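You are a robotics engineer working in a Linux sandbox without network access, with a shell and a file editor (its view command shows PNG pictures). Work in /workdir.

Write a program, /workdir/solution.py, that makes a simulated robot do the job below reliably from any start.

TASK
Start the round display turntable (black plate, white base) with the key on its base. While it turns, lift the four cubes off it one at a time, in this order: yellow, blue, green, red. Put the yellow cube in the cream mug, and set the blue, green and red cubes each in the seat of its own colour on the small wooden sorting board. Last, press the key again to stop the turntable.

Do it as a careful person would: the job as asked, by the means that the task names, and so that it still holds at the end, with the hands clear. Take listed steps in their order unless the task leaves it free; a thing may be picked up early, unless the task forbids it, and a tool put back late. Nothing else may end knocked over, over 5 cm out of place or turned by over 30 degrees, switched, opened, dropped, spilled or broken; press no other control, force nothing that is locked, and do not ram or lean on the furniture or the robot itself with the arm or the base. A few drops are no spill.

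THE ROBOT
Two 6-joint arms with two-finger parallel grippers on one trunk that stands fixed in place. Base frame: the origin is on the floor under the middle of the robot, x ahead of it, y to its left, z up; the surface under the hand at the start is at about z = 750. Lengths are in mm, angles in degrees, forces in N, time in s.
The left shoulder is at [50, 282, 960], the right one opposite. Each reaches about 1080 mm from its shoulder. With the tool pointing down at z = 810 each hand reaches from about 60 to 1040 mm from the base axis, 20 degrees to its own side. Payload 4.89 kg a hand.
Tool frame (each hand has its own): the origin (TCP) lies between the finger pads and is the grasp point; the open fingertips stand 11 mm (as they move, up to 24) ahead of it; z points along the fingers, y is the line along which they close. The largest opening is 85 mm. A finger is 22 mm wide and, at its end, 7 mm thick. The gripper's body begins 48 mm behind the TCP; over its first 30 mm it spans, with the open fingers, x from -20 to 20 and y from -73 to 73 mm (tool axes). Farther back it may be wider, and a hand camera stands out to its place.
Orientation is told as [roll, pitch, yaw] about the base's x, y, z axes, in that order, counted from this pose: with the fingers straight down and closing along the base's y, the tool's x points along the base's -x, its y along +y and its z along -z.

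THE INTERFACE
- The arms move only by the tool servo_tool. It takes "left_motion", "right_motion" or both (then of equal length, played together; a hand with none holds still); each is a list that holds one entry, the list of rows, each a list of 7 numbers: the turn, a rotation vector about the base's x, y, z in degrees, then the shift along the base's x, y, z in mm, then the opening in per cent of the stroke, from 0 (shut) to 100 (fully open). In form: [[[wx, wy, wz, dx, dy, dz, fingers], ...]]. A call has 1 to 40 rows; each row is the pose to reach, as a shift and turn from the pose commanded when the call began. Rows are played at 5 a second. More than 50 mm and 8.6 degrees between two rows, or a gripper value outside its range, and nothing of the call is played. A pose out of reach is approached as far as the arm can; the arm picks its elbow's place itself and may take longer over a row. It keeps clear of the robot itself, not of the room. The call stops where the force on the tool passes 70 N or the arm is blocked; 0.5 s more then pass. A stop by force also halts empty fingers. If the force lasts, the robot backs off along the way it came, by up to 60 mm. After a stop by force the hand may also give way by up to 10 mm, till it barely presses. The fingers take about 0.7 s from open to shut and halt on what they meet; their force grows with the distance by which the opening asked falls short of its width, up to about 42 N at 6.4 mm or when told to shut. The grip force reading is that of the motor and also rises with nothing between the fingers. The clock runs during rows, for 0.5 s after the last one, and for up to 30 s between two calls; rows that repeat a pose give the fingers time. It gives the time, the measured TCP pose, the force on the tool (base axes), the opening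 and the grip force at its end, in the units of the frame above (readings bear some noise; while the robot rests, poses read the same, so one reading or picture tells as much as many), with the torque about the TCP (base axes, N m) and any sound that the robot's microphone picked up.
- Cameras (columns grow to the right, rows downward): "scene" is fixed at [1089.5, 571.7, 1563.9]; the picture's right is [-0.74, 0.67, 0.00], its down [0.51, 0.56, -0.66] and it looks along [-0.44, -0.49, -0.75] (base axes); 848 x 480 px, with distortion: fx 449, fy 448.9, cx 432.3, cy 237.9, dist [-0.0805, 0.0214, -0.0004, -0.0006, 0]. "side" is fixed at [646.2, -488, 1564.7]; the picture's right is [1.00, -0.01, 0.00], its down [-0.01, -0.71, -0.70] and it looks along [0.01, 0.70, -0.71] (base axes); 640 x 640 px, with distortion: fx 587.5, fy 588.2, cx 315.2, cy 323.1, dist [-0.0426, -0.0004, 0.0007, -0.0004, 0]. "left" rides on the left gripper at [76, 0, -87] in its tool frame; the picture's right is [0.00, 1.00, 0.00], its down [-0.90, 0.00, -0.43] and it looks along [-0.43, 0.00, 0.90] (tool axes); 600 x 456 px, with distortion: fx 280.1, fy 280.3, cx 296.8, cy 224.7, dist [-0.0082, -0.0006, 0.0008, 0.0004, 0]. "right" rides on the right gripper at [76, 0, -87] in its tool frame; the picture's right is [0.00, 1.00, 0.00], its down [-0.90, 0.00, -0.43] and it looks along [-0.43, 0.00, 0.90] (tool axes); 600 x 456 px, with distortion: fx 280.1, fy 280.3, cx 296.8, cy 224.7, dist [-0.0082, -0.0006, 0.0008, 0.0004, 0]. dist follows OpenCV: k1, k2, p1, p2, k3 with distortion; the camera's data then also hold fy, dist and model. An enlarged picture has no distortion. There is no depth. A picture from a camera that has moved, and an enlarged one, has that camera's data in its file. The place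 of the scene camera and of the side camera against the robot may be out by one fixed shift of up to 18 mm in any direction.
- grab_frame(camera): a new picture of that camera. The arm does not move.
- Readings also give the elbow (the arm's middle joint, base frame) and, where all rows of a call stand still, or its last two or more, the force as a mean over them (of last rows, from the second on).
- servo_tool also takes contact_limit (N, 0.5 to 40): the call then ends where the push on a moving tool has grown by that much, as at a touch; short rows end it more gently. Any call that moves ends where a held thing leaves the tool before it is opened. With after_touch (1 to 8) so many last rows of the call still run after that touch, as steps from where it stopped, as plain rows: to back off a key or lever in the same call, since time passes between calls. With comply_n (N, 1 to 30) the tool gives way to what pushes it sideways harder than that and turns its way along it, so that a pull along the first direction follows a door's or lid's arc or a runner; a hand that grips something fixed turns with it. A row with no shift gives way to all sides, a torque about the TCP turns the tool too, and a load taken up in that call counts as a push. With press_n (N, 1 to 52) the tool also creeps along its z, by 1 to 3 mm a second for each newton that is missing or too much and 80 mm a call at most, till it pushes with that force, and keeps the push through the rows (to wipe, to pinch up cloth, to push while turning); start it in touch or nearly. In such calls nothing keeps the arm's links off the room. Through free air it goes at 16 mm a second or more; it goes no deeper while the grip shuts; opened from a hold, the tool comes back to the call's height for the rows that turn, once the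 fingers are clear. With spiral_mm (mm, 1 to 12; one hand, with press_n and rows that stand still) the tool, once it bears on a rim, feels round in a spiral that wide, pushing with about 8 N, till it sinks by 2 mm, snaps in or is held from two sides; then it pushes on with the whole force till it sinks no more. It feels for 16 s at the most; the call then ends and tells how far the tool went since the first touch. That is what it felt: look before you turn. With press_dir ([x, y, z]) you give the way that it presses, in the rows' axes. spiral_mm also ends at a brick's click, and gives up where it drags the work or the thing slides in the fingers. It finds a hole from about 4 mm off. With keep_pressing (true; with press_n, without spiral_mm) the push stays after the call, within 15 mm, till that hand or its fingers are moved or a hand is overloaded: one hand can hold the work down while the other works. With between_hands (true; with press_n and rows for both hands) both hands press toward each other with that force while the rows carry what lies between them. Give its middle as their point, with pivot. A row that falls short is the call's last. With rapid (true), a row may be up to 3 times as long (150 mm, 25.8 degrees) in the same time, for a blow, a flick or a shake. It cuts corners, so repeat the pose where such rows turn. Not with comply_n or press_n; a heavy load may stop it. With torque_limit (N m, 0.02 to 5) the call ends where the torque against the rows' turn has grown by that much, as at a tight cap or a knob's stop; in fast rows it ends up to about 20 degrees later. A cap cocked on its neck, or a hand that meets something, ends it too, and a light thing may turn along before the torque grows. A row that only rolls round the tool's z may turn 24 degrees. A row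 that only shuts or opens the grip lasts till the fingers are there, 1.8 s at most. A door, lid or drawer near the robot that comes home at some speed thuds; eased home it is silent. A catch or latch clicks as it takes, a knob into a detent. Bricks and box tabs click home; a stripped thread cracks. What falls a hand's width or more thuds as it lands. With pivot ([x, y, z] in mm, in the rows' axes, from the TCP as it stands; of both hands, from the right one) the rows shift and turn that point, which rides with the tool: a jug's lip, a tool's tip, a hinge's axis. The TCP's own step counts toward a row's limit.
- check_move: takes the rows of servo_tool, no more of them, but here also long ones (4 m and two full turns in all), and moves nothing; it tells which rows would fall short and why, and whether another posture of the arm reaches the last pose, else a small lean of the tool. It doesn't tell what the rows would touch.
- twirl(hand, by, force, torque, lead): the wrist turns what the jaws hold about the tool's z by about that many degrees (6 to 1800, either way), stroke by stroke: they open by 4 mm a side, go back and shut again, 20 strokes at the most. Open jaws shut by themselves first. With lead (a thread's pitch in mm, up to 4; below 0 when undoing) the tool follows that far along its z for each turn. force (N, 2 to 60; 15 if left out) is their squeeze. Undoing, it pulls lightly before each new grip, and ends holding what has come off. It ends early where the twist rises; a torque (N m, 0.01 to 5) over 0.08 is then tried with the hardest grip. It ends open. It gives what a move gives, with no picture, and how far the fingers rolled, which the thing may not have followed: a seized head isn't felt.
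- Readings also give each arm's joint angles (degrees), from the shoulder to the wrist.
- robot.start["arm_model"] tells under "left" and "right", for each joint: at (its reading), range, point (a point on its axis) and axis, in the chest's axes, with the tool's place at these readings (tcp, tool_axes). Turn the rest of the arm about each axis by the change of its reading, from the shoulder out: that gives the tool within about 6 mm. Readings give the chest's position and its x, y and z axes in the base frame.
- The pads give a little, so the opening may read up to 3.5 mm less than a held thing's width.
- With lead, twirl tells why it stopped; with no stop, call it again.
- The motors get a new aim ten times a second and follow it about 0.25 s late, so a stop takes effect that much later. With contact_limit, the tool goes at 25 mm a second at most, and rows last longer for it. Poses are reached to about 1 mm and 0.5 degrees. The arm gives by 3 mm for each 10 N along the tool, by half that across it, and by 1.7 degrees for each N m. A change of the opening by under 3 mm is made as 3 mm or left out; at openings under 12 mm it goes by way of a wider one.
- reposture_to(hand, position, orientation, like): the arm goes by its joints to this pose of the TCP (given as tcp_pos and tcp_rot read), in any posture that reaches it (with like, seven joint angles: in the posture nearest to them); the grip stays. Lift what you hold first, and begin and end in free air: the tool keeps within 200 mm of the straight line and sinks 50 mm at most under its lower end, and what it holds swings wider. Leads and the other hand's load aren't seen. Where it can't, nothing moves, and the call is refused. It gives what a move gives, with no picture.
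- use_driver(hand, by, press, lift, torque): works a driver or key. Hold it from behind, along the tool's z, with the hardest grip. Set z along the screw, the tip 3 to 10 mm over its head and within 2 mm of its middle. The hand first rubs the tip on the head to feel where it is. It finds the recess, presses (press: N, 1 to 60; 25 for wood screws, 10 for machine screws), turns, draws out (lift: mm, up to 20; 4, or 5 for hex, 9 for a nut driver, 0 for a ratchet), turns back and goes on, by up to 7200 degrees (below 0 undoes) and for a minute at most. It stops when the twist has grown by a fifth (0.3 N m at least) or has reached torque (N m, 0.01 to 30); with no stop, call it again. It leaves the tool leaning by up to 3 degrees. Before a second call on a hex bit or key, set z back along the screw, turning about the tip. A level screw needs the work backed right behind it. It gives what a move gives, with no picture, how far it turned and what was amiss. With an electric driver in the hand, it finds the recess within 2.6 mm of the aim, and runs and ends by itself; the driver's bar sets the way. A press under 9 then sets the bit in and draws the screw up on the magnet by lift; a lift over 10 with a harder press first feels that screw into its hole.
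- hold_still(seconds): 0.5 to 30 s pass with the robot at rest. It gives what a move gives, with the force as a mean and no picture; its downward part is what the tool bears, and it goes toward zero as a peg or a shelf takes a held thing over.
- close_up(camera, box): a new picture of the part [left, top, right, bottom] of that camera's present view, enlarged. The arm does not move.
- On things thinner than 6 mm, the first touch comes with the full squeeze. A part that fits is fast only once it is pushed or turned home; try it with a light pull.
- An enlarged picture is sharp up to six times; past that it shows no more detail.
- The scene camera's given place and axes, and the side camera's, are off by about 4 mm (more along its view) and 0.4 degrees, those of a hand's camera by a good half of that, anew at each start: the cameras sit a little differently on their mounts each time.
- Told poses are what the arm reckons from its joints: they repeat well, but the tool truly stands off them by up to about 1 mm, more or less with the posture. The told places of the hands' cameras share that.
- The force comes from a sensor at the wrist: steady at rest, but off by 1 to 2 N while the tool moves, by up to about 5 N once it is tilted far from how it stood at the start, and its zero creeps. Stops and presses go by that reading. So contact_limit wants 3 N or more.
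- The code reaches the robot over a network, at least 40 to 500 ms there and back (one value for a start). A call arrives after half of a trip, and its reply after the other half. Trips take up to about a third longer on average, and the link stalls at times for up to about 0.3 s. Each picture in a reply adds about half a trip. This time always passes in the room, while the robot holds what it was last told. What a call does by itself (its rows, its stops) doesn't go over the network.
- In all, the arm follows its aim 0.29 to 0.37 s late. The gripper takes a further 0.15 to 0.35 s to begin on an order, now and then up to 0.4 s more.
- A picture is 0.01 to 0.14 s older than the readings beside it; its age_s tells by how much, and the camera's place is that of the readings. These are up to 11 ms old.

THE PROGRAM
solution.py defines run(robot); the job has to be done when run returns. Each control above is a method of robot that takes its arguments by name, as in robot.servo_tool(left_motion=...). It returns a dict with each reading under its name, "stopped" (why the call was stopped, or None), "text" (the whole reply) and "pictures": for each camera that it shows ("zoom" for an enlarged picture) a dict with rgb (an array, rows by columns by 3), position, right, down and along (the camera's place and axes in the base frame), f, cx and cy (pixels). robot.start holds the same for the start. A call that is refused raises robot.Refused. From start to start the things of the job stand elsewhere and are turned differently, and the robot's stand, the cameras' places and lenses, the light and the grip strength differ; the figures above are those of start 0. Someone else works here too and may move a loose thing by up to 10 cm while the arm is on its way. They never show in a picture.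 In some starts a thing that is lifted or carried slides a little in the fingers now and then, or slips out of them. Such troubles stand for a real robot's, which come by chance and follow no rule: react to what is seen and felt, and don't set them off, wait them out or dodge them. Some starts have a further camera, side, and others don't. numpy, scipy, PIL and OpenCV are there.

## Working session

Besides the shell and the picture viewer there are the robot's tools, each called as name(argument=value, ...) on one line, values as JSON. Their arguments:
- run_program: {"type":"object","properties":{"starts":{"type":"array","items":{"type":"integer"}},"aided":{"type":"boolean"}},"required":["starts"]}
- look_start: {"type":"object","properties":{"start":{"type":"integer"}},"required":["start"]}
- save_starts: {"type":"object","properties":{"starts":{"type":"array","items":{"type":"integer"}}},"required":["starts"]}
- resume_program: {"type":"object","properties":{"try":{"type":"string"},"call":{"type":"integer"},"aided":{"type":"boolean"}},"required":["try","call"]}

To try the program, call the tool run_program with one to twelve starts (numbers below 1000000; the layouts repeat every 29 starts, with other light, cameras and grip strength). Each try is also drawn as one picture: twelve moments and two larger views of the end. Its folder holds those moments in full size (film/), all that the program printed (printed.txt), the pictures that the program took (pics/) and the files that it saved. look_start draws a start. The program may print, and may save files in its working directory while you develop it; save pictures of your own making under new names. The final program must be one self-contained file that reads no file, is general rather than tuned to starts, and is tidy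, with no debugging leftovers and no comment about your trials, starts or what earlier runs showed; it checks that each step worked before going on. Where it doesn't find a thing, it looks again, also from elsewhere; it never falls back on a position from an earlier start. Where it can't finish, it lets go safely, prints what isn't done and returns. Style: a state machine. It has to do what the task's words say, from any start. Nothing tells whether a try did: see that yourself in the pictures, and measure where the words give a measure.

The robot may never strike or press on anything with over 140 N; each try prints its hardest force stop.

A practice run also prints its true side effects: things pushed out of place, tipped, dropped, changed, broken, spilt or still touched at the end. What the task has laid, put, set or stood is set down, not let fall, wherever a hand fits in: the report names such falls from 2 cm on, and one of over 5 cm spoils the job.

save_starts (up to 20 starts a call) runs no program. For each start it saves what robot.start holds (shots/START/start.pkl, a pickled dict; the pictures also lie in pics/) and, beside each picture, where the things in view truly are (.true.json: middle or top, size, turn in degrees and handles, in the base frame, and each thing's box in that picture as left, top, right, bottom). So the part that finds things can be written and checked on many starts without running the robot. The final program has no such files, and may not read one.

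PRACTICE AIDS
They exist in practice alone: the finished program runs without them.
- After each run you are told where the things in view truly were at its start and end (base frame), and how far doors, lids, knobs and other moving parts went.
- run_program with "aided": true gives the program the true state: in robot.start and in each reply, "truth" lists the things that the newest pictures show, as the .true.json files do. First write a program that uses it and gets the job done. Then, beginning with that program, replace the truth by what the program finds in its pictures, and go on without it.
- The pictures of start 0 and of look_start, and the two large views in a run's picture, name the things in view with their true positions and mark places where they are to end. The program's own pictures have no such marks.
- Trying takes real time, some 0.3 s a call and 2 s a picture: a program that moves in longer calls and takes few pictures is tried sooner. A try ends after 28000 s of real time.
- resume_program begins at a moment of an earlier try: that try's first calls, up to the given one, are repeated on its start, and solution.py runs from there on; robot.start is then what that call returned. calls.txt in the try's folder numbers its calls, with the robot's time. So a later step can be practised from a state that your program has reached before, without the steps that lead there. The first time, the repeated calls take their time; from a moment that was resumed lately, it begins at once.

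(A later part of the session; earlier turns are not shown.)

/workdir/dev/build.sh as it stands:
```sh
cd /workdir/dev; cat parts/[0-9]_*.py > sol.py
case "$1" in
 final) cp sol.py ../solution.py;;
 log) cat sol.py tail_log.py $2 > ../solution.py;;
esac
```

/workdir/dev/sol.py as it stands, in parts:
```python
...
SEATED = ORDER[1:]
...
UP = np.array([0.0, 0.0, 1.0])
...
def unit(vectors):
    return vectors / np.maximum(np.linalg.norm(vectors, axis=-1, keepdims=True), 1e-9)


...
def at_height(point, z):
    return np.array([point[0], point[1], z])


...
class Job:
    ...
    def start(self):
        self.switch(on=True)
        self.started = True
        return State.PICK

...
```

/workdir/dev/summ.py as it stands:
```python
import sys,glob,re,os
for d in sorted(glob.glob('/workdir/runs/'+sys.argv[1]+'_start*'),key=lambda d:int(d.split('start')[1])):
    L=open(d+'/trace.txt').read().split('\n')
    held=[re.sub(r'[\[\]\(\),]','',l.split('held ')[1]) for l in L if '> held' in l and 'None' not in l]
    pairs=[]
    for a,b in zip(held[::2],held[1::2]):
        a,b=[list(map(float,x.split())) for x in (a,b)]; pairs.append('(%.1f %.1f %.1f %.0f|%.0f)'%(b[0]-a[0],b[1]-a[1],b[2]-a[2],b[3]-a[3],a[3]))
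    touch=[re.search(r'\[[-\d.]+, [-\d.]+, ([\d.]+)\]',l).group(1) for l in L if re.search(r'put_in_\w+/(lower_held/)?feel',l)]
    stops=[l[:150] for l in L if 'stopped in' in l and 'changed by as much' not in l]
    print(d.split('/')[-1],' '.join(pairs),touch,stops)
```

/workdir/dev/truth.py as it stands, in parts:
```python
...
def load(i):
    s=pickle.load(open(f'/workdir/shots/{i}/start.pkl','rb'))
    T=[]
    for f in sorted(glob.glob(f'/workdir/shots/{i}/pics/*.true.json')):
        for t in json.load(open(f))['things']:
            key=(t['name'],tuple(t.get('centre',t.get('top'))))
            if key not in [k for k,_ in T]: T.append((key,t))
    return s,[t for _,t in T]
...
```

View /tmp/m.png

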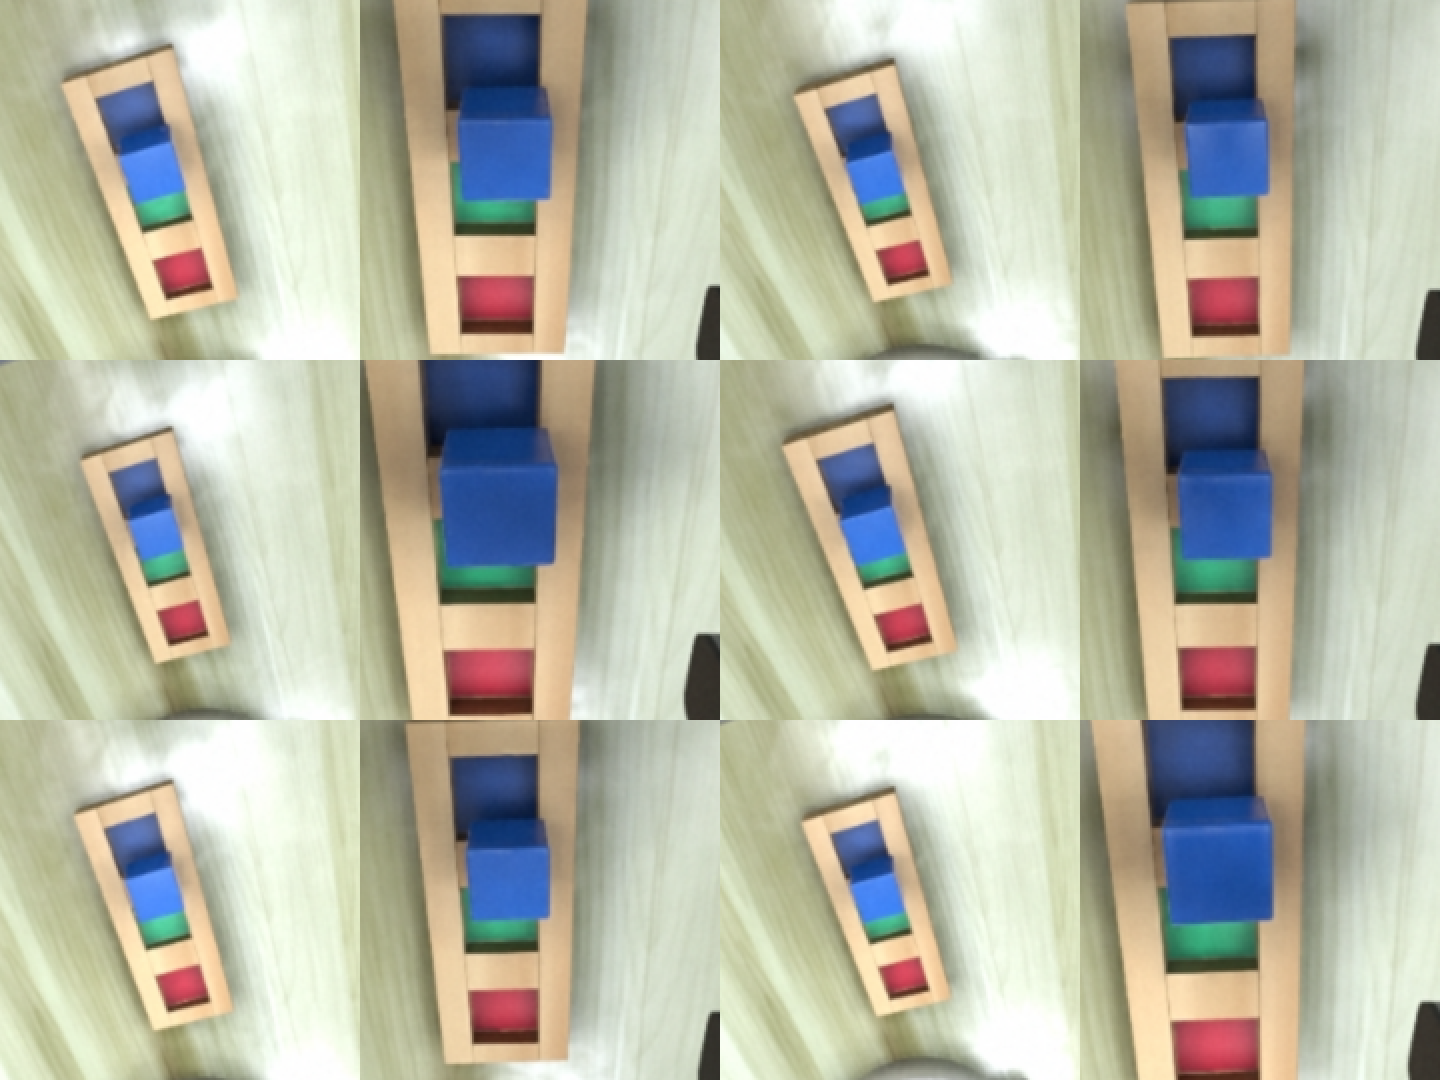

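run_program(starts=[29,30,31,32,33,34,35,36,37,38,39,40])

```text
start 29: the program ran to its end; ended at 208 s after 99 calls; force stops 0; side effects: none; picture: runs/013_start29/film.png
truly, at the start (base frame, mm): turntable key middle [767.0, 196.0, 772.0], slid to -0.0 (shut 0.0, open 2.0); cube middle [835.0, 128.0, 892.0], turned -135.0 degrees; cocoa mug top [992.0, 248.0, 757.0], turned -145.0 degrees; cube middle [835.0, 128.0, 862.0], turned -135.0 degrees; blue seat of the sorting board top [612.0, -52.0, 756.0], turned -135.0 degrees; cube middle [835.0, 128.0, 832.0], turned -135.0 degrees; green seat of the sorting board top [651.0, -13.0, 756.0], turned -135.0 degrees; cube middle [835.0, 128.0, 802.0], turned -135.0 degrees; red seat of the sorting board top [690.0, 25.0, 756.0], turned -135.0 degrees; sorting board middle [651.0, -13.0, 758.0], turned -135.0 degrees; barrel plug middle [730.0, -331.0, 755.0], turned 63.0 degrees; turntable plate middle [835.0, 128.0, 784.0], turned to -0.0 degrees (shut 0.0, open 360.0); display turntable middle [824.0, 139.0, 765.0], turned -135.0 degrees; ferrite bead middle [785.0, -353.0, 756.0], turned 65.0 degrees
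truly, at the end (base frame, mm): turntable key middle [767.0, 196.0, 772.0], slid to -0.0 (shut 0.0, open 2.0); cube middle [998.0, 246.0, 772.0], turned 171.0 degrees; cube middle [612.0, -51.0, 771.0], turned -45.0 degrees; blue seat of the sorting board top [612.0, -52.0, 756.0], turned -135.0 degrees; cube middle [651.0, -12.0, 771.0], turned 45.0 degrees; green seat of the sorting board top [651.0, -13.0, 756.0], turned -135.0 degrees; cube middle [690.0, 26.0, 771.0], turned 45.0 degrees; red seat of the sorting board top [690.0, 25.0, 756.0], turned -135.0 degrees
truly, parts that move: turntable key slides from 0 (shut) to 2 (open) mm: -0 at the start, -0 to -0 on the way, -0 at the end; turntable plate turns from 0 (shut) to 360 (open) degrees: -0 at the start, -0 to 3851.2 on the way, 3851.2 at the end; read key slides from 0 (shut) to 2 (open) mm: -0 at the start, -0 to -0 on the way, -0 at the end
The yellow cube is in the mug.
The blue cube is in the blue seat.
The green cube is in the green seat.
The red cube is in the red seat.
The job is done.

start 30: the program ran to its end; ended at 237 s after 99 calls; force stops 0; side effects: none; picture: runs/013_start30/film.png
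truly, at the start (base frame, mm): turntable key middle [781.0, 209.0, 772.0], slid to -0.0 (shut 0.0, open 2.0); cube middle [849.0, 142.0, 892.0], turned -135.0 degrees; cocoa mug top [1027.0, 330.0, 757.0], turned -80.0 degrees; cube middle [849.0, 142.0, 862.0], turned -135.0 degrees; blue seat of the sorting board top [626.0, -39.0, 756.0], turned -135.0 degrees; cube middle [849.0, 142.0, 832.0], turned -135.0 degrees; green seat of the sorting board top [665.0, 0.0, 756.0], turned -135.0 degrees; cube middle [849.0, 142.0, 802.0], turned -135.0 degrees; red seat of the sorting board top [704.0, 39.0, 756.0], turned -135.0 degrees; sorting board middle [665.0, 0.0, 758.0], turned -135.0 degrees
truly, at the end (base frame, mm): turntable key middle [781.0, 209.0, 772.0], slid to -0.0 (shut 0.0, open 2.0); cube middle [1036.0, 334.0, 772.0], turned -88.0 degrees; cocoa mug top [1027.0, 330.0, 757.0], turned -80.0 degrees; cube middle [625.0, -39.0, 771.0], turned 135.0 degrees; blue seat of the sorting board top [626.0, -39.0, 756.0], turned -135.0 degrees; cube middle [664.0, 0.0, 771.0], turned -45.0 degrees; green seat of the sorting board top [665.0, 0.0, 756.0], turned -135.0 degrees; cube middle [703.0, 39.0, 771.0], turned 136.0 degrees; red seat of the sorting board top [704.0, 39.0, 756.0], turned -135.0 degrees
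truly, parts that move: turntable key slides from 0 (shut) to 2 (open) mm: -0 at the start, -0 to -0 on the way, -0 at the end; turntable plate turns from 0 (shut) to 360 (open) degrees: 0 at the start, 0 to 4391.2 on the way, 4391.2 at the end; read key slides from 0 (shut) to 2 (open) mm: -0 at the start, -0 to -0 on the way, -0 at the end
The yellow cube is in the mug.
The blue cube is in the blue seat.
The green cube is in the green seat.
The red cube is in the red seat.
The job is done.

start 31: the program ran to its end; ended at 208 s after 99 calls; force stops 0; side effects: none; picture: runs/013_start31/film.png
truly, at the start (base frame, mm): turntable key middle [622.0, 156.0, 772.0], slid to -0.0 (shut 0.0, open 2.0); cube middle [690.0, 88.0, 892.0], turned -135.0 degrees; cocoa mug top [959.0, 78.0, 757.0], turned -125.0 degrees; cube middle [690.0, 88.0, 862.0], turned -135.0 degrees; blue seat of the sorting board top [467.0, -93.0, 756.0], turned -135.0 degrees; cube middle [690.0, 88.0, 832.0], turned -135.0 degrees; green seat of the sorting board top [506.0, -54.0, 756.0], turned -135.0 degrees; cube middle [690.0, 88.0, 802.0], turned -135.0 degrees; red seat of the sorting board top [545.0, -15.0, 756.0], turned -135.0 degrees; sorting board middle [506.0, -54.0, 758.0], turned -135.0 degrees; turntable plate middle [690.0, 88.0, 784.0], turned to 0.0 degrees (shut 0.0, open 360.0); display turntable middle [679.0, 99.0, 765.0], turned -135.0 degrees; barrel plug middle [765.0, -366.0, 755.0], turned 63.0 degrees
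truly, at the end (base frame, mm): turntable key middle [622.0, 156.0, 772.0], slid to -0.0 (shut 0.0, open 2.0); cube middle [967.0, 74.0, 772.0], turned 161.0 degrees; cocoa mug top [959.0, 78.0, 757.0], turned -125.0 degrees; cube middle [468.0, -93.0, 771.0], turned -45.0 degrees; blue seat of the sorting board top [467.0, -93.0, 756.0], turned -135.0 degrees; cube middle [506.0, -54.0, 771.0], turned 45.0 degrees; green seat of the sorting board top [506.0, -54.0, 756.0], turned -135.0 degrees; cube middle [545.0, -14.0, 771.0], turned 45.0 degrees; red seat of the sorting board top [545.0, -15.0, 756.0], turned -135.0 degrees
truly, parts that move: turntable key slides from 0 (shut) to 2 (open) mm: -0 at the start, -0 to -0 on the way, -0 at the end; turntable plate turns from 0 (shut) to 360 (open) degrees: 0 at the start, 0 to 3838.3 on the way, 3838.3 at the end; read key slides from 0 (shut) to 2 (open) mm: -0 at the start, -0 to -0 on the way, -0 at the end
The yellow cube is in the mug.
The blue cube is in the blue seat.
The green cube is in the green seat.
The red cube is in the red seat.
The job is done.

start 32: the program ran to its end; ended at 226 s after 99 calls; force stops 0; side effects: none; picture: runs/013_start32/film.png
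truly, at the start (base frame, mm): turntable key middle [551.0, -20.0, 772.0], slid to -0.0 (shut 0.0, open 2.0); cube middle [619.0, -88.0, 892.0], turned -135.0 degrees; cube middle [619.0, -88.0, 862.0], turned -135.0 degrees; blue seat of the sorting board top [396.0, -269.0, 756.0], turned -135.0 degrees; cube middle [619.0, -88.0, 832.0], turned -135.0 degrees; green seat of the sorting board top [435.0, -230.0, 756.0], turned -135.0 degrees; cube middle [619.0, -88.0, 802.0], turned -135.0 degrees; red seat of the sorting board top [474.0, -191.0, 756.0], turned -135.0 degrees; sorting board middle [435.0, -230.0, 758.0], turned -135.0 degrees; turntable plate middle [619.0, -88.0, 784.0], turned to 0.0 degrees (shut 0.0, open 360.0); display turntable middle [607.0, -77.0, 765.0], turned -135.0 degrees
truly, at the end (base frame, mm): turntable key middle [551.0, -20.0, 772.0], slid to -0.0 (shut 0.0, open 2.0); cube middle [813.0, -67.0, 772.0], turned -157.0 degrees; cube middle [396.0, -269.0, 771.0], turned 135.0 degrees; blue seat of the sorting board top [396.0, -269.0, 756.0], turned -135.0 degrees; cube middle [434.0, -230.0, 771.0], turned -45.0 degrees; green seat of the sorting board top [435.0, -230.0, 756.0], turned -135.0 degrees; cube middle [475.0, -192.0, 771.0], turned 45.0 degrees; red seat of the sorting board top [474.0, -191.0, 756.0], turned -135.0 degrees
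truly, parts that move: turntable key slides from 0 (shut) to 2 (open) mm: -0 at the start, -0 to -0 on the way, -0 at the end; turntable plate turns from 0 (shut) to 360 (open) degrees: 0 at the start, 0 to 4208.3 on the way, 4208.3 at the end; read key slides from 0 (shut) to 2 (open) mm: -0 at the start, -0 to -0 on the way, -0 at the end
The yellow cube is in the mug.
The blue cube is in the blue seat.
The green cube is in the green seat.
The red cube is in the red seat.
The job is done.

start 33: the program ran to its end; ended at 198 s after 99 calls; force stops 0; side effects: none; picture: runs/013_start33/film.png
truly, at the start (base frame, mm): turntable key middle [728.0, -20.0, 772.0], slid to -0.0 (shut 0.0, open 2.0); cube middle [796.0, -88.0, 892.0], turned -135.0 degrees; cocoa mug top [1021.0, -18.0, 757.0], turned 107.0 degrees; cube middle [796.0, -88.0, 862.0], turned -135.0 degrees; blue seat of the sorting board top [573.0, -269.0, 756.0], turned -135.0 degrees; cube middle [796.0, -88.0, 832.0], turned -135.0 degrees; green seat of the sorting board top [612.0, -230.0, 756.0], turned -135.0 degrees; cube middle [796.0, -88.0, 802.0], turned -135.0 degrees; red seat of the sorting board top [651.0, -191.0, 756.0], turned -135.0 degrees; sorting board middle [612.0, -230.0, 758.0], turned -135.0 degrees; barrel plug middle [730.0, -401.0, 755.0], turned 63.0 degrees; ferrite bead middle [785.0, -423.0, 756.0], turned 65.0 degrees; turntable plate middle [796.0, -88.0, 784.0], turned to -0.0 degrees (shut 0.0, open 360.0); bauble middle [974.0, -483.0, 1032.0], turned -105.0 degrees
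truly, at the end (base frame, mm): turntable key middle [728.0, -20.0, 772.0], slid to -0.0 (shut 0.0, open 2.0); cube middle [1025.0, -13.0, 772.0], turned 112.0 degrees; cocoa mug top [1021.0, -18.0, 757.0], turned 107.0 degrees; cube middle [572.0, -269.0, 771.0], turned -135.0 degrees; blue seat of the sorting board top [573.0, -269.0, 756.0], turned -135.0 degrees; cube middle [612.0, -229.0, 771.0], turned -45.0 degrees; green seat of the sorting board top [612.0, -230.0, 756.0], turned -135.0 degrees; cube middle [651.0, -191.0, 771.0], turned -45.0 degrees; red seat of the sorting board top [651.0, -191.0, 756.0], turned -135.0 degrees
truly, parts that move: turntable key slides from 0 (shut) to 2 (open) mm: -0 at the start, -0 to -0 on the way, -0 at the end; turntable plate turns from 0 (shut) to 360 (open) degrees: -0 at the start, -0 to 3658.7 on the way, 3658.7 at the end; read key slides from 0 (shut) to 2 (open) mm: -0 at the start, -0 to -0 on the way, -0 at the end
The yellow cube is in the mug.
The blue cube is in the blue seat.
The green cube is in the green seat.
The red cube is in the red seat.
The job is done.

start 34: the program ran to its end; ended at 222 s after 99 calls; force stops 0; side effects: none; picture: runs/013_start34/film.png
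truly, at the start (base frame, mm): turntable key middle [805.0, 163.0, 772.0], slid to -0.0 (shut 0.0, open 2.0); cube middle [873.0, 95.0, 892.0], turned -135.0 degrees; cocoa mug top [1083.0, 202.0, 757.0], turned 102.0 degrees; cube middle [873.0, 95.0, 862.0], turned -135.0 degrees; blue seat of the sorting board top [650.0, -85.0, 756.0], turned -135.0 degrees; cube middle [873.0, 95.0, 832.0], turned -135.0 degrees; green seat of the sorting board top [689.0, -47.0, 756.0], turned -135.0 degrees; cube middle [873.0, 95.0, 802.0], turned -135.0 degrees; red seat of the sorting board top [728.0, -8.0, 756.0], turned -135.0 degrees; sorting board middle [689.0, -47.0, 758.0], turned -135.0 degrees
truly, at the end (base frame, mm): turntable key middle [805.0, 163.0, 772.0], slid to -0.0 (shut 0.0, open 2.0); cube middle [1084.0, 213.0, 772.0], turned -100.0 degrees; cocoa mug top [1083.0, 202.0, 757.0], turned 102.0 degrees; cube middle [649.0, -86.0, 771.0], turned 44.0 degrees; blue seat of the sorting board top [650.0, -85.0, 756.0], turned -135.0 degrees; cube middle [689.0, -46.0, 771.0], turned -135.0 degrees; green seat of the sorting board top [689.0, -47.0, 756.0], turned -135.0 degrees; cube middle [728.0, -7.0, 771.0], turned -45.0 degrees; red seat of the sorting board top [728.0, -8.0, 756.0], turned -135.0 degrees; turntable plate middle [873.0, 95.0, 784.0], turned to 4196.3 degrees (shut 0.0, open 360.0); display turntable middle [861.0, 106.0, 765.0], turned -135.0 degrees; mug middle [1080.0, 220.0, 797.0], turned 102.0 degrees; sorting board middle [689.0, -47.0, 758.0], turned -135.0 degrees; read key middle [1240.0, 310.0, 776.0], slid to -0.0 (shut 0.0, open 2.0)
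truly, parts that move: turntable key slides from 0 (shut) to 2 (open) mm: -0 at the start, -0 to -0 on the way, -0 at the end; turntable plate turns from 0 (shut) to 360 (open) degrees: -0 at the start, -0 to 4196.3 on the way, 4196.3 at the end; read key slides from 0 (shut) to 2 (open) mm: -0 at the start, -0 to -0 on the way, -0 at the end
The yellow cube is in the mug.
The blue cube is in the blue seat.
The green cube is in the green seat.
The red cube is in the red seat.
The job is done.

start 35: the program ran to its end; ended at 196 s after 99 calls; force stops 0; side effects: none; picture: runs/013_start35/film.png
truly, at the start (base frame, mm): turntable key middle [583.0, -130.0, 772.0], slid to -0.0 (shut 0.0, open 2.0); cube middle [651.0, -198.0, 892.0], turned -135.0 degrees; cocoa mug top [846.0, -254.0, 757.0], turned -27.0 degrees; cube middle [651.0, -198.0, 862.0], turned -135.0 degrees; blue seat of the sorting board top [428.0, -378.0, 756.0], turned -135.0 degrees; cube middle [651.0, -198.0, 832.0], turned -135.0 degrees; green seat of the sorting board top [467.0, -339.0, 756.0], turned -135.0 degrees; cube middle [651.0, -198.0, 802.0], turned -135.0 degrees; red seat of the sorting board top [506.0, -300.0, 756.0], turned -135.0 degrees; barrel plug middle [765.0, -437.0, 755.0], turned 63.0 degrees; sorting board middle [467.0, -339.0, 758.0], turned -135.0 degrees; ferrite bead middle [820.0, -459.0, 756.0], turned 65.0 degrees; turntable plate middle [651.0, -198.0, 784.0], turned to 0.0 degrees (shut 0.0, open 360.0); bauble middle [1009.0, -518.0, 1032.0], turned -105.0 degrees; display turntable middle [639.0, -187.0, 765.0], turned -135.0 degrees; mug middle [862.0, -262.0, 797.0], turned -27.0 degrees
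truly, at the end (base frame, mm): turntable key middle [583.0, -130.0, 772.0], slid to -0.0 (shut 0.0, open 2.0); cube middle [845.0, -254.0, 772.0], turned 106.0 degrees; cocoa mug top [846.0, -254.0, 757.0], turned -27.0 degrees; cube middle [428.0, -379.0, 771.0], turned -45.0 degrees; blue seat of the sorting board top [428.0, -378.0, 756.0], turned -135.0 degrees; cube middle [467.0, -340.0, 771.0], turned -45.0 degrees; green seat of the sorting board top [467.0, -339.0, 756.0], turned -135.0 degrees; cube middle [506.0, -301.0, 771.0], turned -45.0 degrees; red seat of the sorting board top [506.0, -300.0, 756.0], turned -135.0 degrees
truly, parts that move: turntable key slides from 0 (shut) to 2 (open) mm: -0 at the start, -0 to -0 on the way, -0 at the end; turntable plate turns from 0 (shut) to 360 (open) degrees: 0 at the start, 0 to 3640.9 on the way, 3640.9 at the end; read key slides from 0 (shut) to 2 (open) mm: -0 at the start, -0 to -0 on the way, -0 at the end
The yellow cube is in the mug.
The blue cube is in the blue seat.
The green cube is in the green seat.
The red cube is in the red seat.
The job is done.

start 36: the program ran to its end; ended at 224 s after 100 calls; force stops 0; side effects: none; picture: runs/013_start36/film.png
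truly, at the start (base frame, mm): turntable key middle [757.0, 21.0, 772.0], slid to -0.0 (shut 0.0, open 2.0); cube middle [825.0, -47.0, 892.0], turned -135.0 degrees; cocoa mug top [966.0, 163.0, 757.0], turned 70.0 degrees; cube middle [825.0, -47.0, 862.0], turned -135.0 degrees; blue seat of the sorting board top [602.0, -228.0, 756.0], turned -135.0 degrees; cube middle [825.0, -47.0, 832.0], turned -135.0 degrees; green seat of the sorting board top [641.0, -189.0, 756.0], turned -135.0 degrees; cube middle [825.0, -47.0, 802.0], turned -135.0 degrees; red seat of the sorting board top [680.0, -150.0, 756.0], turned -135.0 degrees; sorting board middle [641.0, -189.0, 758.0], turned -135.0 degrees; barrel plug middle [765.0, -366.0, 755.0], turned 63.0 degrees; ferrite bead middle [820.0, -388.0, 756.0], turned 65.0 degrees; bauble middle [1009.0, -448.0, 1032.0], turned -105.0 degrees
truly, at the end (base frame, mm): turntable key middle [757.0, 21.0, 772.0], slid to -0.0 (shut 0.0, open 2.0); cube middle [976.0, 163.0, 772.0], turned 84.0 degrees; cocoa mug top [966.0, 163.0, 757.0], turned 70.0 degrees; cube middle [602.0, -228.0, 771.0], turned -46.0 degrees; blue seat of the sorting board top [603.0, -228.0, 756.0], turned -135.0 degrees; cube middle [641.0, -189.0, 771.0], turned 45.0 degrees; green seat of the sorting board top [641.0, -189.0, 756.0], turned -135.0 degrees; cube middle [679.0, -149.0, 771.0], turned 135.0 degrees; red seat of the sorting board top [680.0, -150.0, 756.0], turned -135.0 degrees; turntable plate middle [825.0, -47.0, 784.0], turned to 4314.4 degrees (shut 0.0, open 360.0); display turntable middle [814.0, -36.0, 765.0], turned -135.0 degrees; mug middle [972.0, 180.0, 797.0], turned 70.0 degrees; sorting board middle [641.0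, -189.0, 758.0], turned -135.0 degrees; barrel plug middle [765.0, -366.0, 755.0], turned 63.0 degrees; ferrite bead middle [820.0, -388.0, 756.0], turned 65.0 degrees; bauble middle [1097.0, -324.0, 1032.0], turned -146.0 degrees
truly, parts that move: turntable key slides from 0 (shut) to 2 (open) mm: -0 at the start, -0 to -0 on the way, -0 at the end; turntable plate turns from 0 (shut) to 360 (open) degrees: -0 at the start, -0 to 4314.4 on the way, 4314.4 at the end; read key slides from 0 (shut) to 2 (open) mm: -0 at the start, -0 to -0 on the way, -0 at the end
The yellow cube is in the mug.
The blue cube is in the blue seat.
The green cube is in the green seat.
The red cube is in the red seat.
The job is done.

start 37: the program ran to its end; ended at 219 s after 99 calls; force stops 0; side effects: none; picture: runs/013_start37/film.png
truly, at the start (base frame, mm): turntable key middle [624.0, -88.0, 772.0], slid to -0.0 (shut 0.0, open 2.0); cube middle [692.0, -156.0, 892.0], turned -135.0 degrees; cocoa mug top [942.0, -144.0, 757.0], turned -141.0 degrees; cube middle [692.0, -156.0, 862.0], turned -135.0 degrees; blue seat of the sorting board top [470.0, -336.0, 756.0], turned -135.0 degrees; cube middle [692.0, -156.0, 832.0], turned -135.0 degrees; green seat of the sorting board top [508.0, -298.0, 756.0], turned -135.0 degrees; cube middle [692.0, -156.0, 802.0], turned -135.0 degrees; red seat of the sorting board top [547.0, -259.0, 756.0], turned -135.0 degrees; sorting board middle [508.0, -298.0, 758.0], turned -135.0 degrees; turntable plate middle [692.0, -156.0, 784.0], turned to 0.0 degrees (shut 0.0, open 360.0); display turntable middle [681.0, -145.0, 765.0], turned -135.0 degrees
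truly, at the end (base frame, mm): turntable key middle [624.0, -88.0, 772.0], slid to -0.0 (shut 0.0, open 2.0); cube middle [927.0, -147.0, 772.0], turned -163.0 degrees; cocoa mug top [942.0, -144.0, 757.0], turned -141.0 degrees; cube middle [470.0, -337.0, 771.0], turned 135.0 degrees; blue seat of the sorting board top [470.0, -336.0, 756.0], turned -135.0 degrees; cube middle [508.0, -298.0, 771.0], turned -135.0 degrees; green seat of the sorting board top [508.0, -298.0, 756.0], turned -135.0 degrees; cube middle [547.0, -259.0, 771.0], turned -45.0 degrees; red seat of the sorting board top [547.0, -259.0, 756.0], turned -135.0 degrees
truly, parts that move: turntable key slides from 0 (shut) to 2 (open) mm: -0 at the start, -0 to -0 on the way, -0 at the end; turntable plate turns from 0 (shut) to 360 (open) degrees: 0 at the start, 0 to 4074.4 on the way, 4074.4 at the end; read key slides from 0 (shut) to 2 (open) mm: -0 at the start, -0 to -0 on the way, -0 at the end
The yellow cube is in the mug.
The blue cube is in the blue seat.
The green cube is in the green seat.
The red cube is in the red seat.
The job is done.

start 38: the program ran to its end; ended at 227 s after 99 calls; force stops 0; side effects: none; picture: runs/013_start38/film.png
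truly, at the start (base frame, mm): turntable key middle [743.0, 30.0, 772.0], slid to -0.0 (shut 0.0, open 2.0); cube middle [811.0, -37.0, 892.0], turned -135.0 degrees; cocoa mug top [991.0, 14.0, 757.0], turned -1.0 degrees; cube middle [811.0, -37.0, 862.0], turned -135.0 degrees; blue seat of the sorting board top [588.0, -218.0, 756.0], turned -135.0 degrees; cube middle [811.0, -37.0, 832.0], turned -135.0 degrees; green seat of the sorting board top [627.0, -179.0, 756.0], turned -135.0 degrees; cube middle [811.0, -37.0, 802.0], turned -135.0 degrees; red seat of the sorting board top [666.0, -140.0, 756.0], turned -135.0 degrees; sorting board middle [627.0, -179.0, 758.0], turned -135.0 degrees
truly, at the end (base frame, mm): turntable key middle [743.0, 30.0, 772.0], slid to -0.0 (shut 0.0, open 2.0); cube middle [995.0, 13.0, 772.0], turned -143.0 degrees; cocoa mug top [991.0, 14.0, 757.0], turned -1.0 degrees; cube middle [588.0, -218.0, 771.0], turned 135.0 degrees; blue seat of the sorting board top [588.0, -218.0, 756.0], turned -135.0 degrees; cube middle [627.0, -179.0, 771.0], turned -44.0 degrees; green seat of the sorting board top [627.0, -179.0, 756.0], turned -135.0 degrees; cube middle [666.0, -140.0, 771.0], turned 45.0 degrees; red seat of the sorting board top [666.0, -140.0, 756.0], turned -135.0 degrees
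truly, parts that move: turntable key slides from 0 (shut) to 2 (open) mm: -0 at the start, -0 to -0 on the way, -0 at the end; turntable plate turns from 0 (shut) to 360 (open) degrees: 0 at the start, 0 to 4215.5 on the way, 4215.5 at the end; read key slides from 0 (shut) to 2 (open) mm: -0 at the start, -0 to -0 on the way, -0 at the end
The yellow cube is in the mug.
The blue cube is in the blue seat.
The green cube is in the green seat.
The red cube is in the red seat.
The job is done.

start 39: the program ran to its end; ended at 192 s after 99 calls; force stops 0; side effects: none; picture: runs/013_start39/film.png
truly, at the start (base frame, mm): turntable key middle [585.0, 14.0, 772.0], slid to -0.0 (shut 0.0, open 2.0); cube middle [653.0, -54.0, 892.0], turned -135.0 degrees; cube middle [653.0, -54.0, 862.0], turned -135.0 degrees; blue seat of the sorting board top [430.0, -235.0, 756.0], turned -135.0 degrees; cube middle [653.0, -54.0, 832.0], turned -135.0 degrees; green seat of the sorting board top [469.0, -196.0, 756.0], turned -135.0 degrees; cube middle [653.0, -54.0, 802.0], turned -135.0 degrees; red seat of the sorting board top [508.0, -157.0, 756.0], turned -135.0 degrees; sorting board middle [469.0, -196.0, 758.0], turned -135.0 degrees; turntable plate middle [653.0, -54.0, 784.0], turned to 0.0 degrees (shut 0.0, open 360.0); barrel plug middle [765.0, -295.0, 755.0], turned 63.0 degrees; display turntable middle [641.0, -43.0, 765.0], turned -135.0 degrees; ferrite bead middle [820.0, -317.0, 756.0], turned 65.0 degrees
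truly, at the end (base frame, mm): turntable key middle [585.0, 14.0, 772.0], slid to -0.0 (shut 0.0, open 2.0); cube middle [938.0, 42.0, 772.0], turned 120.0 degrees; cube middle [429.0, -235.0, 771.0], turned -135.0 degrees; blue seat of the sorting board top [430.0, -235.0, 756.0], turned -135.0 degrees; cube middle [468.0, -196.0, 771.0], turned -135.0 degrees; green seat of the sorting board top [469.0, -196.0, 756.0], turned -135.0 degrees; cube middle [507.0, -157.0, 771.0], turned -135.0 degrees; red seat of the sorting board top [508.0, -157.0, 756.0], turned -135.0 degrees
truly, parts that move: turntable key slides from 0 (shut) to 2 (open) mm: -0 at the start, -0 to -0 on the way, -0 at the end; turntable plate turns from 0 (shut) to 360 (open) degrees: 0 at the start, 0 to 3539.7 on the way, 3539.7 at the end; read key slides from 0 (shut) to 2 (open) mm: -0 at the start, -0 to -0 on the way, -0 at the end
The yellow cube is in the mug.
The blue cube is in the blue seat.
The green cube is in the green seat.
The red cube is in the red seat.
The job is done.

start 40: the program ran to its end; ended at 199 s after 99 calls; force stops 0; side effects: none; picture: runs/013_start40/film.png
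truly, at the start (base frame, mm): turntable key middle [815.0, 173.0, 772.0], slid to -0.0 (shut 0.0, open 2.0); cube middle [883.0, 106.0, 892.0], turned -135.0 degrees; cocoa mug top [1013.0, 195.0, 757.0], turned 29.0 degrees; cube middle [883.0, 106.0, 862.0], turned -135.0 degrees; blue seat of the sorting board top [660.0, -75.0, 756.0], turned -135.0 degrees; cube middle [883.0, 106.0, 832.0], turned -135.0 degrees; green seat of the sorting board top [699.0, -36.0, 756.0], turned -135.0 degrees; cube middle [883.0, 106.0, 802.0], turned -135.0 degrees; red seat of the sorting board top [738.0, 3.0, 756.0], turned -135.0 degrees; sorting board middle [699.0, -36.0, 758.0], turned -135.0 degrees
truly, at the end (base frame, mm): turntable key middle [815.0, 173.0, 772.0], slid to -0.0 (shut 0.0, open 2.0); cube middle [1003.0, 198.0, 772.0], turned 166.0 degrees; cocoa mug top [1013.0, 195.0, 757.0], turned 29.0 degrees; cube middle [660.0, -75.0, 771.0], turned -45.0 degrees; blue seat of the sorting board top [660.0, -75.0, 756.0], turned -135.0 degrees; cube middle [699.0, -36.0, 771.0], turned -45.0 degrees; green seat of the sorting board top [699.0, -36.0, 756.0], turned -135.0 degrees; cube middle [738.0, 3.0, 771.0], turned -45.0 degrees; red seat of the sorting board top [738.0, 3.0, 756.0], turned -135.0 degrees; turntable plate middle [883.0, 106.0, 784.0], turned to 3741.3 degrees (shut 0.0, open 360.0); display turntable middle [872.0, 117.0, 765.0], turned -135.0 degrees; mug middle [1029.0, 203.0, 797.0], turned 29.0 degrees; sorting board middle [699.0, -36.0, 758.0], turned -135.0 degrees
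truly, parts that move: turntable key slides from 0 (shut) to 2 (open) mm: -0 at the start, -0 to -0 on the way, -0 at the end; turntable plate turns from 0 (shut) to 360 (open) degrees: 0 at the start, 0 to 3741.3 on the way, 3741.3 at the end; read key slides from 0 (shut) to 2 (open) mm: -0 at the start, -0 to -0 on the way, -0 at the end
The yellow cube is in the mug.
The blue cube is in the blue seat.
The green cube is in the green seat.
The red cube is in the red seat.
The job is done.
```

```bash
cd /workdir/dev; python summ.py 013; grep -l bauble ../shots/*/pics/*.true.json | head -3; python - <<'E'
import json,glob
for f in sorted(glob.glob('/workdir/shots/*/pics/*.true.json')):
    d=json.load(open(f)); d=d if isinstance(d,list) else d.get('things',d)
    b=[(t.get('middle') or t.get('centre')) for t in d if isinstance(t,dict) and t.get('name')=='bauble']
    if len(b)>1: print(f,b); break
E
cat > fault_board.py <<'E'

import random as _random
_plan = None
def _FAULT(spy, name, k):
    global _plan
    job = spy.job
    if _plan is None:
        rng = _random.Random(str(spy.start['left_tcp_pos']) + str(spy.start['pictures']['scene']['f']) + 'b')
        _plan = {c: (rng.uniform(5, 45), rng.uniform(-14, 14)) for c in SEATED}
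    if name != 'servo_tool' or not job or not job.to_do or job.colour not in _plan: return
    stack = [f.name for f in _tb.extract_stack()]
    key = job.hand.side + '_motion' if job.hand else None
    if key not in k or 'bring_over' not in stack: return
    back, aside = _plan.pop(job.colour)
    rows = k[key][0]; last = np.array(rows[-1]); way = unit(at_height(job.plate - job.places[job.target].position, 0))
    last[3:6] += back * way + aside * np.cross(UP, way) + 25 * UP
    rows = [[*(last[:6] * s).tolist(), 0] for s in np.linspace(0, 1, 9)[1:]]
    spy._r.servo_tool(**{key: [rows + rows[-1:] + [rows[-1][:6] + [48]] * 3]})
    o = spy._r.servo_tool(**{key: [[[0] * 6 + [0]] * 2]})
    o['stopped'] = 'INJ %.0f %.0f' % (back, aside)
    return o
E
sh build.sh log fault_board.py
```

```text
013_start29 (0.1 0.1 -0.4 0|15) (-1.2 -0.1 0.2 0|0) (-0.6 -0.0 0.3 0|0) (-1.8 0.0 0.4 0|0) ['830.5', '791.5', '791.2', '791.6'] []
013_start30 (0.4 0.0 -1.6 0|18) (0.1 -0.0 -0.5 0|0) (0.5 -0.0 2.7 0|0) (0.6 -0.1 -0.7 0|0) ['831.7', '794.6', '795.2', '791.4'] []
013_start31 (1.4 0.2 -0.9 0|21) (-0.7 0.0 0.0 0|0) (-0.2 -0.1 -0.5 0|0) (-0.4 -0.1 0.3 0|0) ['832.0', '791.6', '791.4', '791.7'] []
013_start32 (-3.2 -0.1 0.0 0|0) (-1.1 -0.2 0.0 0|0) (-1.6 -0.3 0.2 0|0) (-1.3 -0.0 0.4 0|0) ['828.0', '791.5', '791.6', '791.3'] []
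013_start33 (-0.7 -0.1 -1.7 0|42) (-0.8 -0.2 -1.1 0|0) (0.3 -0.3 -0.7 0|0) (-0.5 -0.0 -0.7 0|0) ['841.6', '791.1', '791.9', '791.6'] []
013_start34 (-0.3 -0.2 -0.8 0|45) (-0.3 0.1 -0.3 0|3) (1.0 -0.2 -0.1 0|0) (1.2 -0.2 -0.2 0|0) ['842.8', '792.1', '791.7', '791.7'] []
013_start35 (-1.0 0.1 0.4 0|0) (-1.6 -0.2 0.6 0|0) (-0.6 -0.4 0.0 0|0) (-0.5 -0.2 -0.7 0|0) ['828.0', '791.7', '791.7', '791.2'] []
013_start36 (-0.2 0.1 0.2 0|15) (-0.3 0.1 0.2 0|6) (-0.2 -0.0 0.4 0|3) (-0.3 0.0 0.8 0|3) ['830.0', '792.7', '792.6', '792.4'] []
013_start37 (0.2 -0.0 -0.8 0|12) (-0.3 -0.0 0.4 0|0) (-0.7 0.1 0.3 0|0) (-0.4 0.1 0.0 0|0) ['829.6', '791.9', '791.6', '791.3'] []
013_start38 (0.5 -0.1 0.5 0|36) (-0.4 -0.3 1.2 0|0) (1.1 -0.4 0.7 0|0) (-1.2 -0.0 1.4 0|0) ['837.9', '792.0', '792.1', '791.9'] []
013_start39 (-2.3 0.0 1.5 0|27) (-3.0 -0.1 0.6 0|0) (-2.0 -0.2 0.2 0|0) (-1.3 0.2 0.4 0|0) ['834.9', '791.5', '791.2', '791.4'] []
013_start40 (0.0 -0.0 2.7 0|24) (-0.2 -0.0 -0.1 0|3) (-0.6 -0.1 0.6 0|0) (-1.0 -0.0 0.2 0|0) ['832.6', '792.0', '792.0', '791.6'] []
../shots/10/pics/000_left.true.json
../shots/10/pics/000_right.true.json
../shots/10/pics/000_scene.true.json
/workdir/shots/10/pics/000_left.true.json [[1009.0, -377.0, 1032.0], [1064.0, -370.0, 1188.0]]
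```

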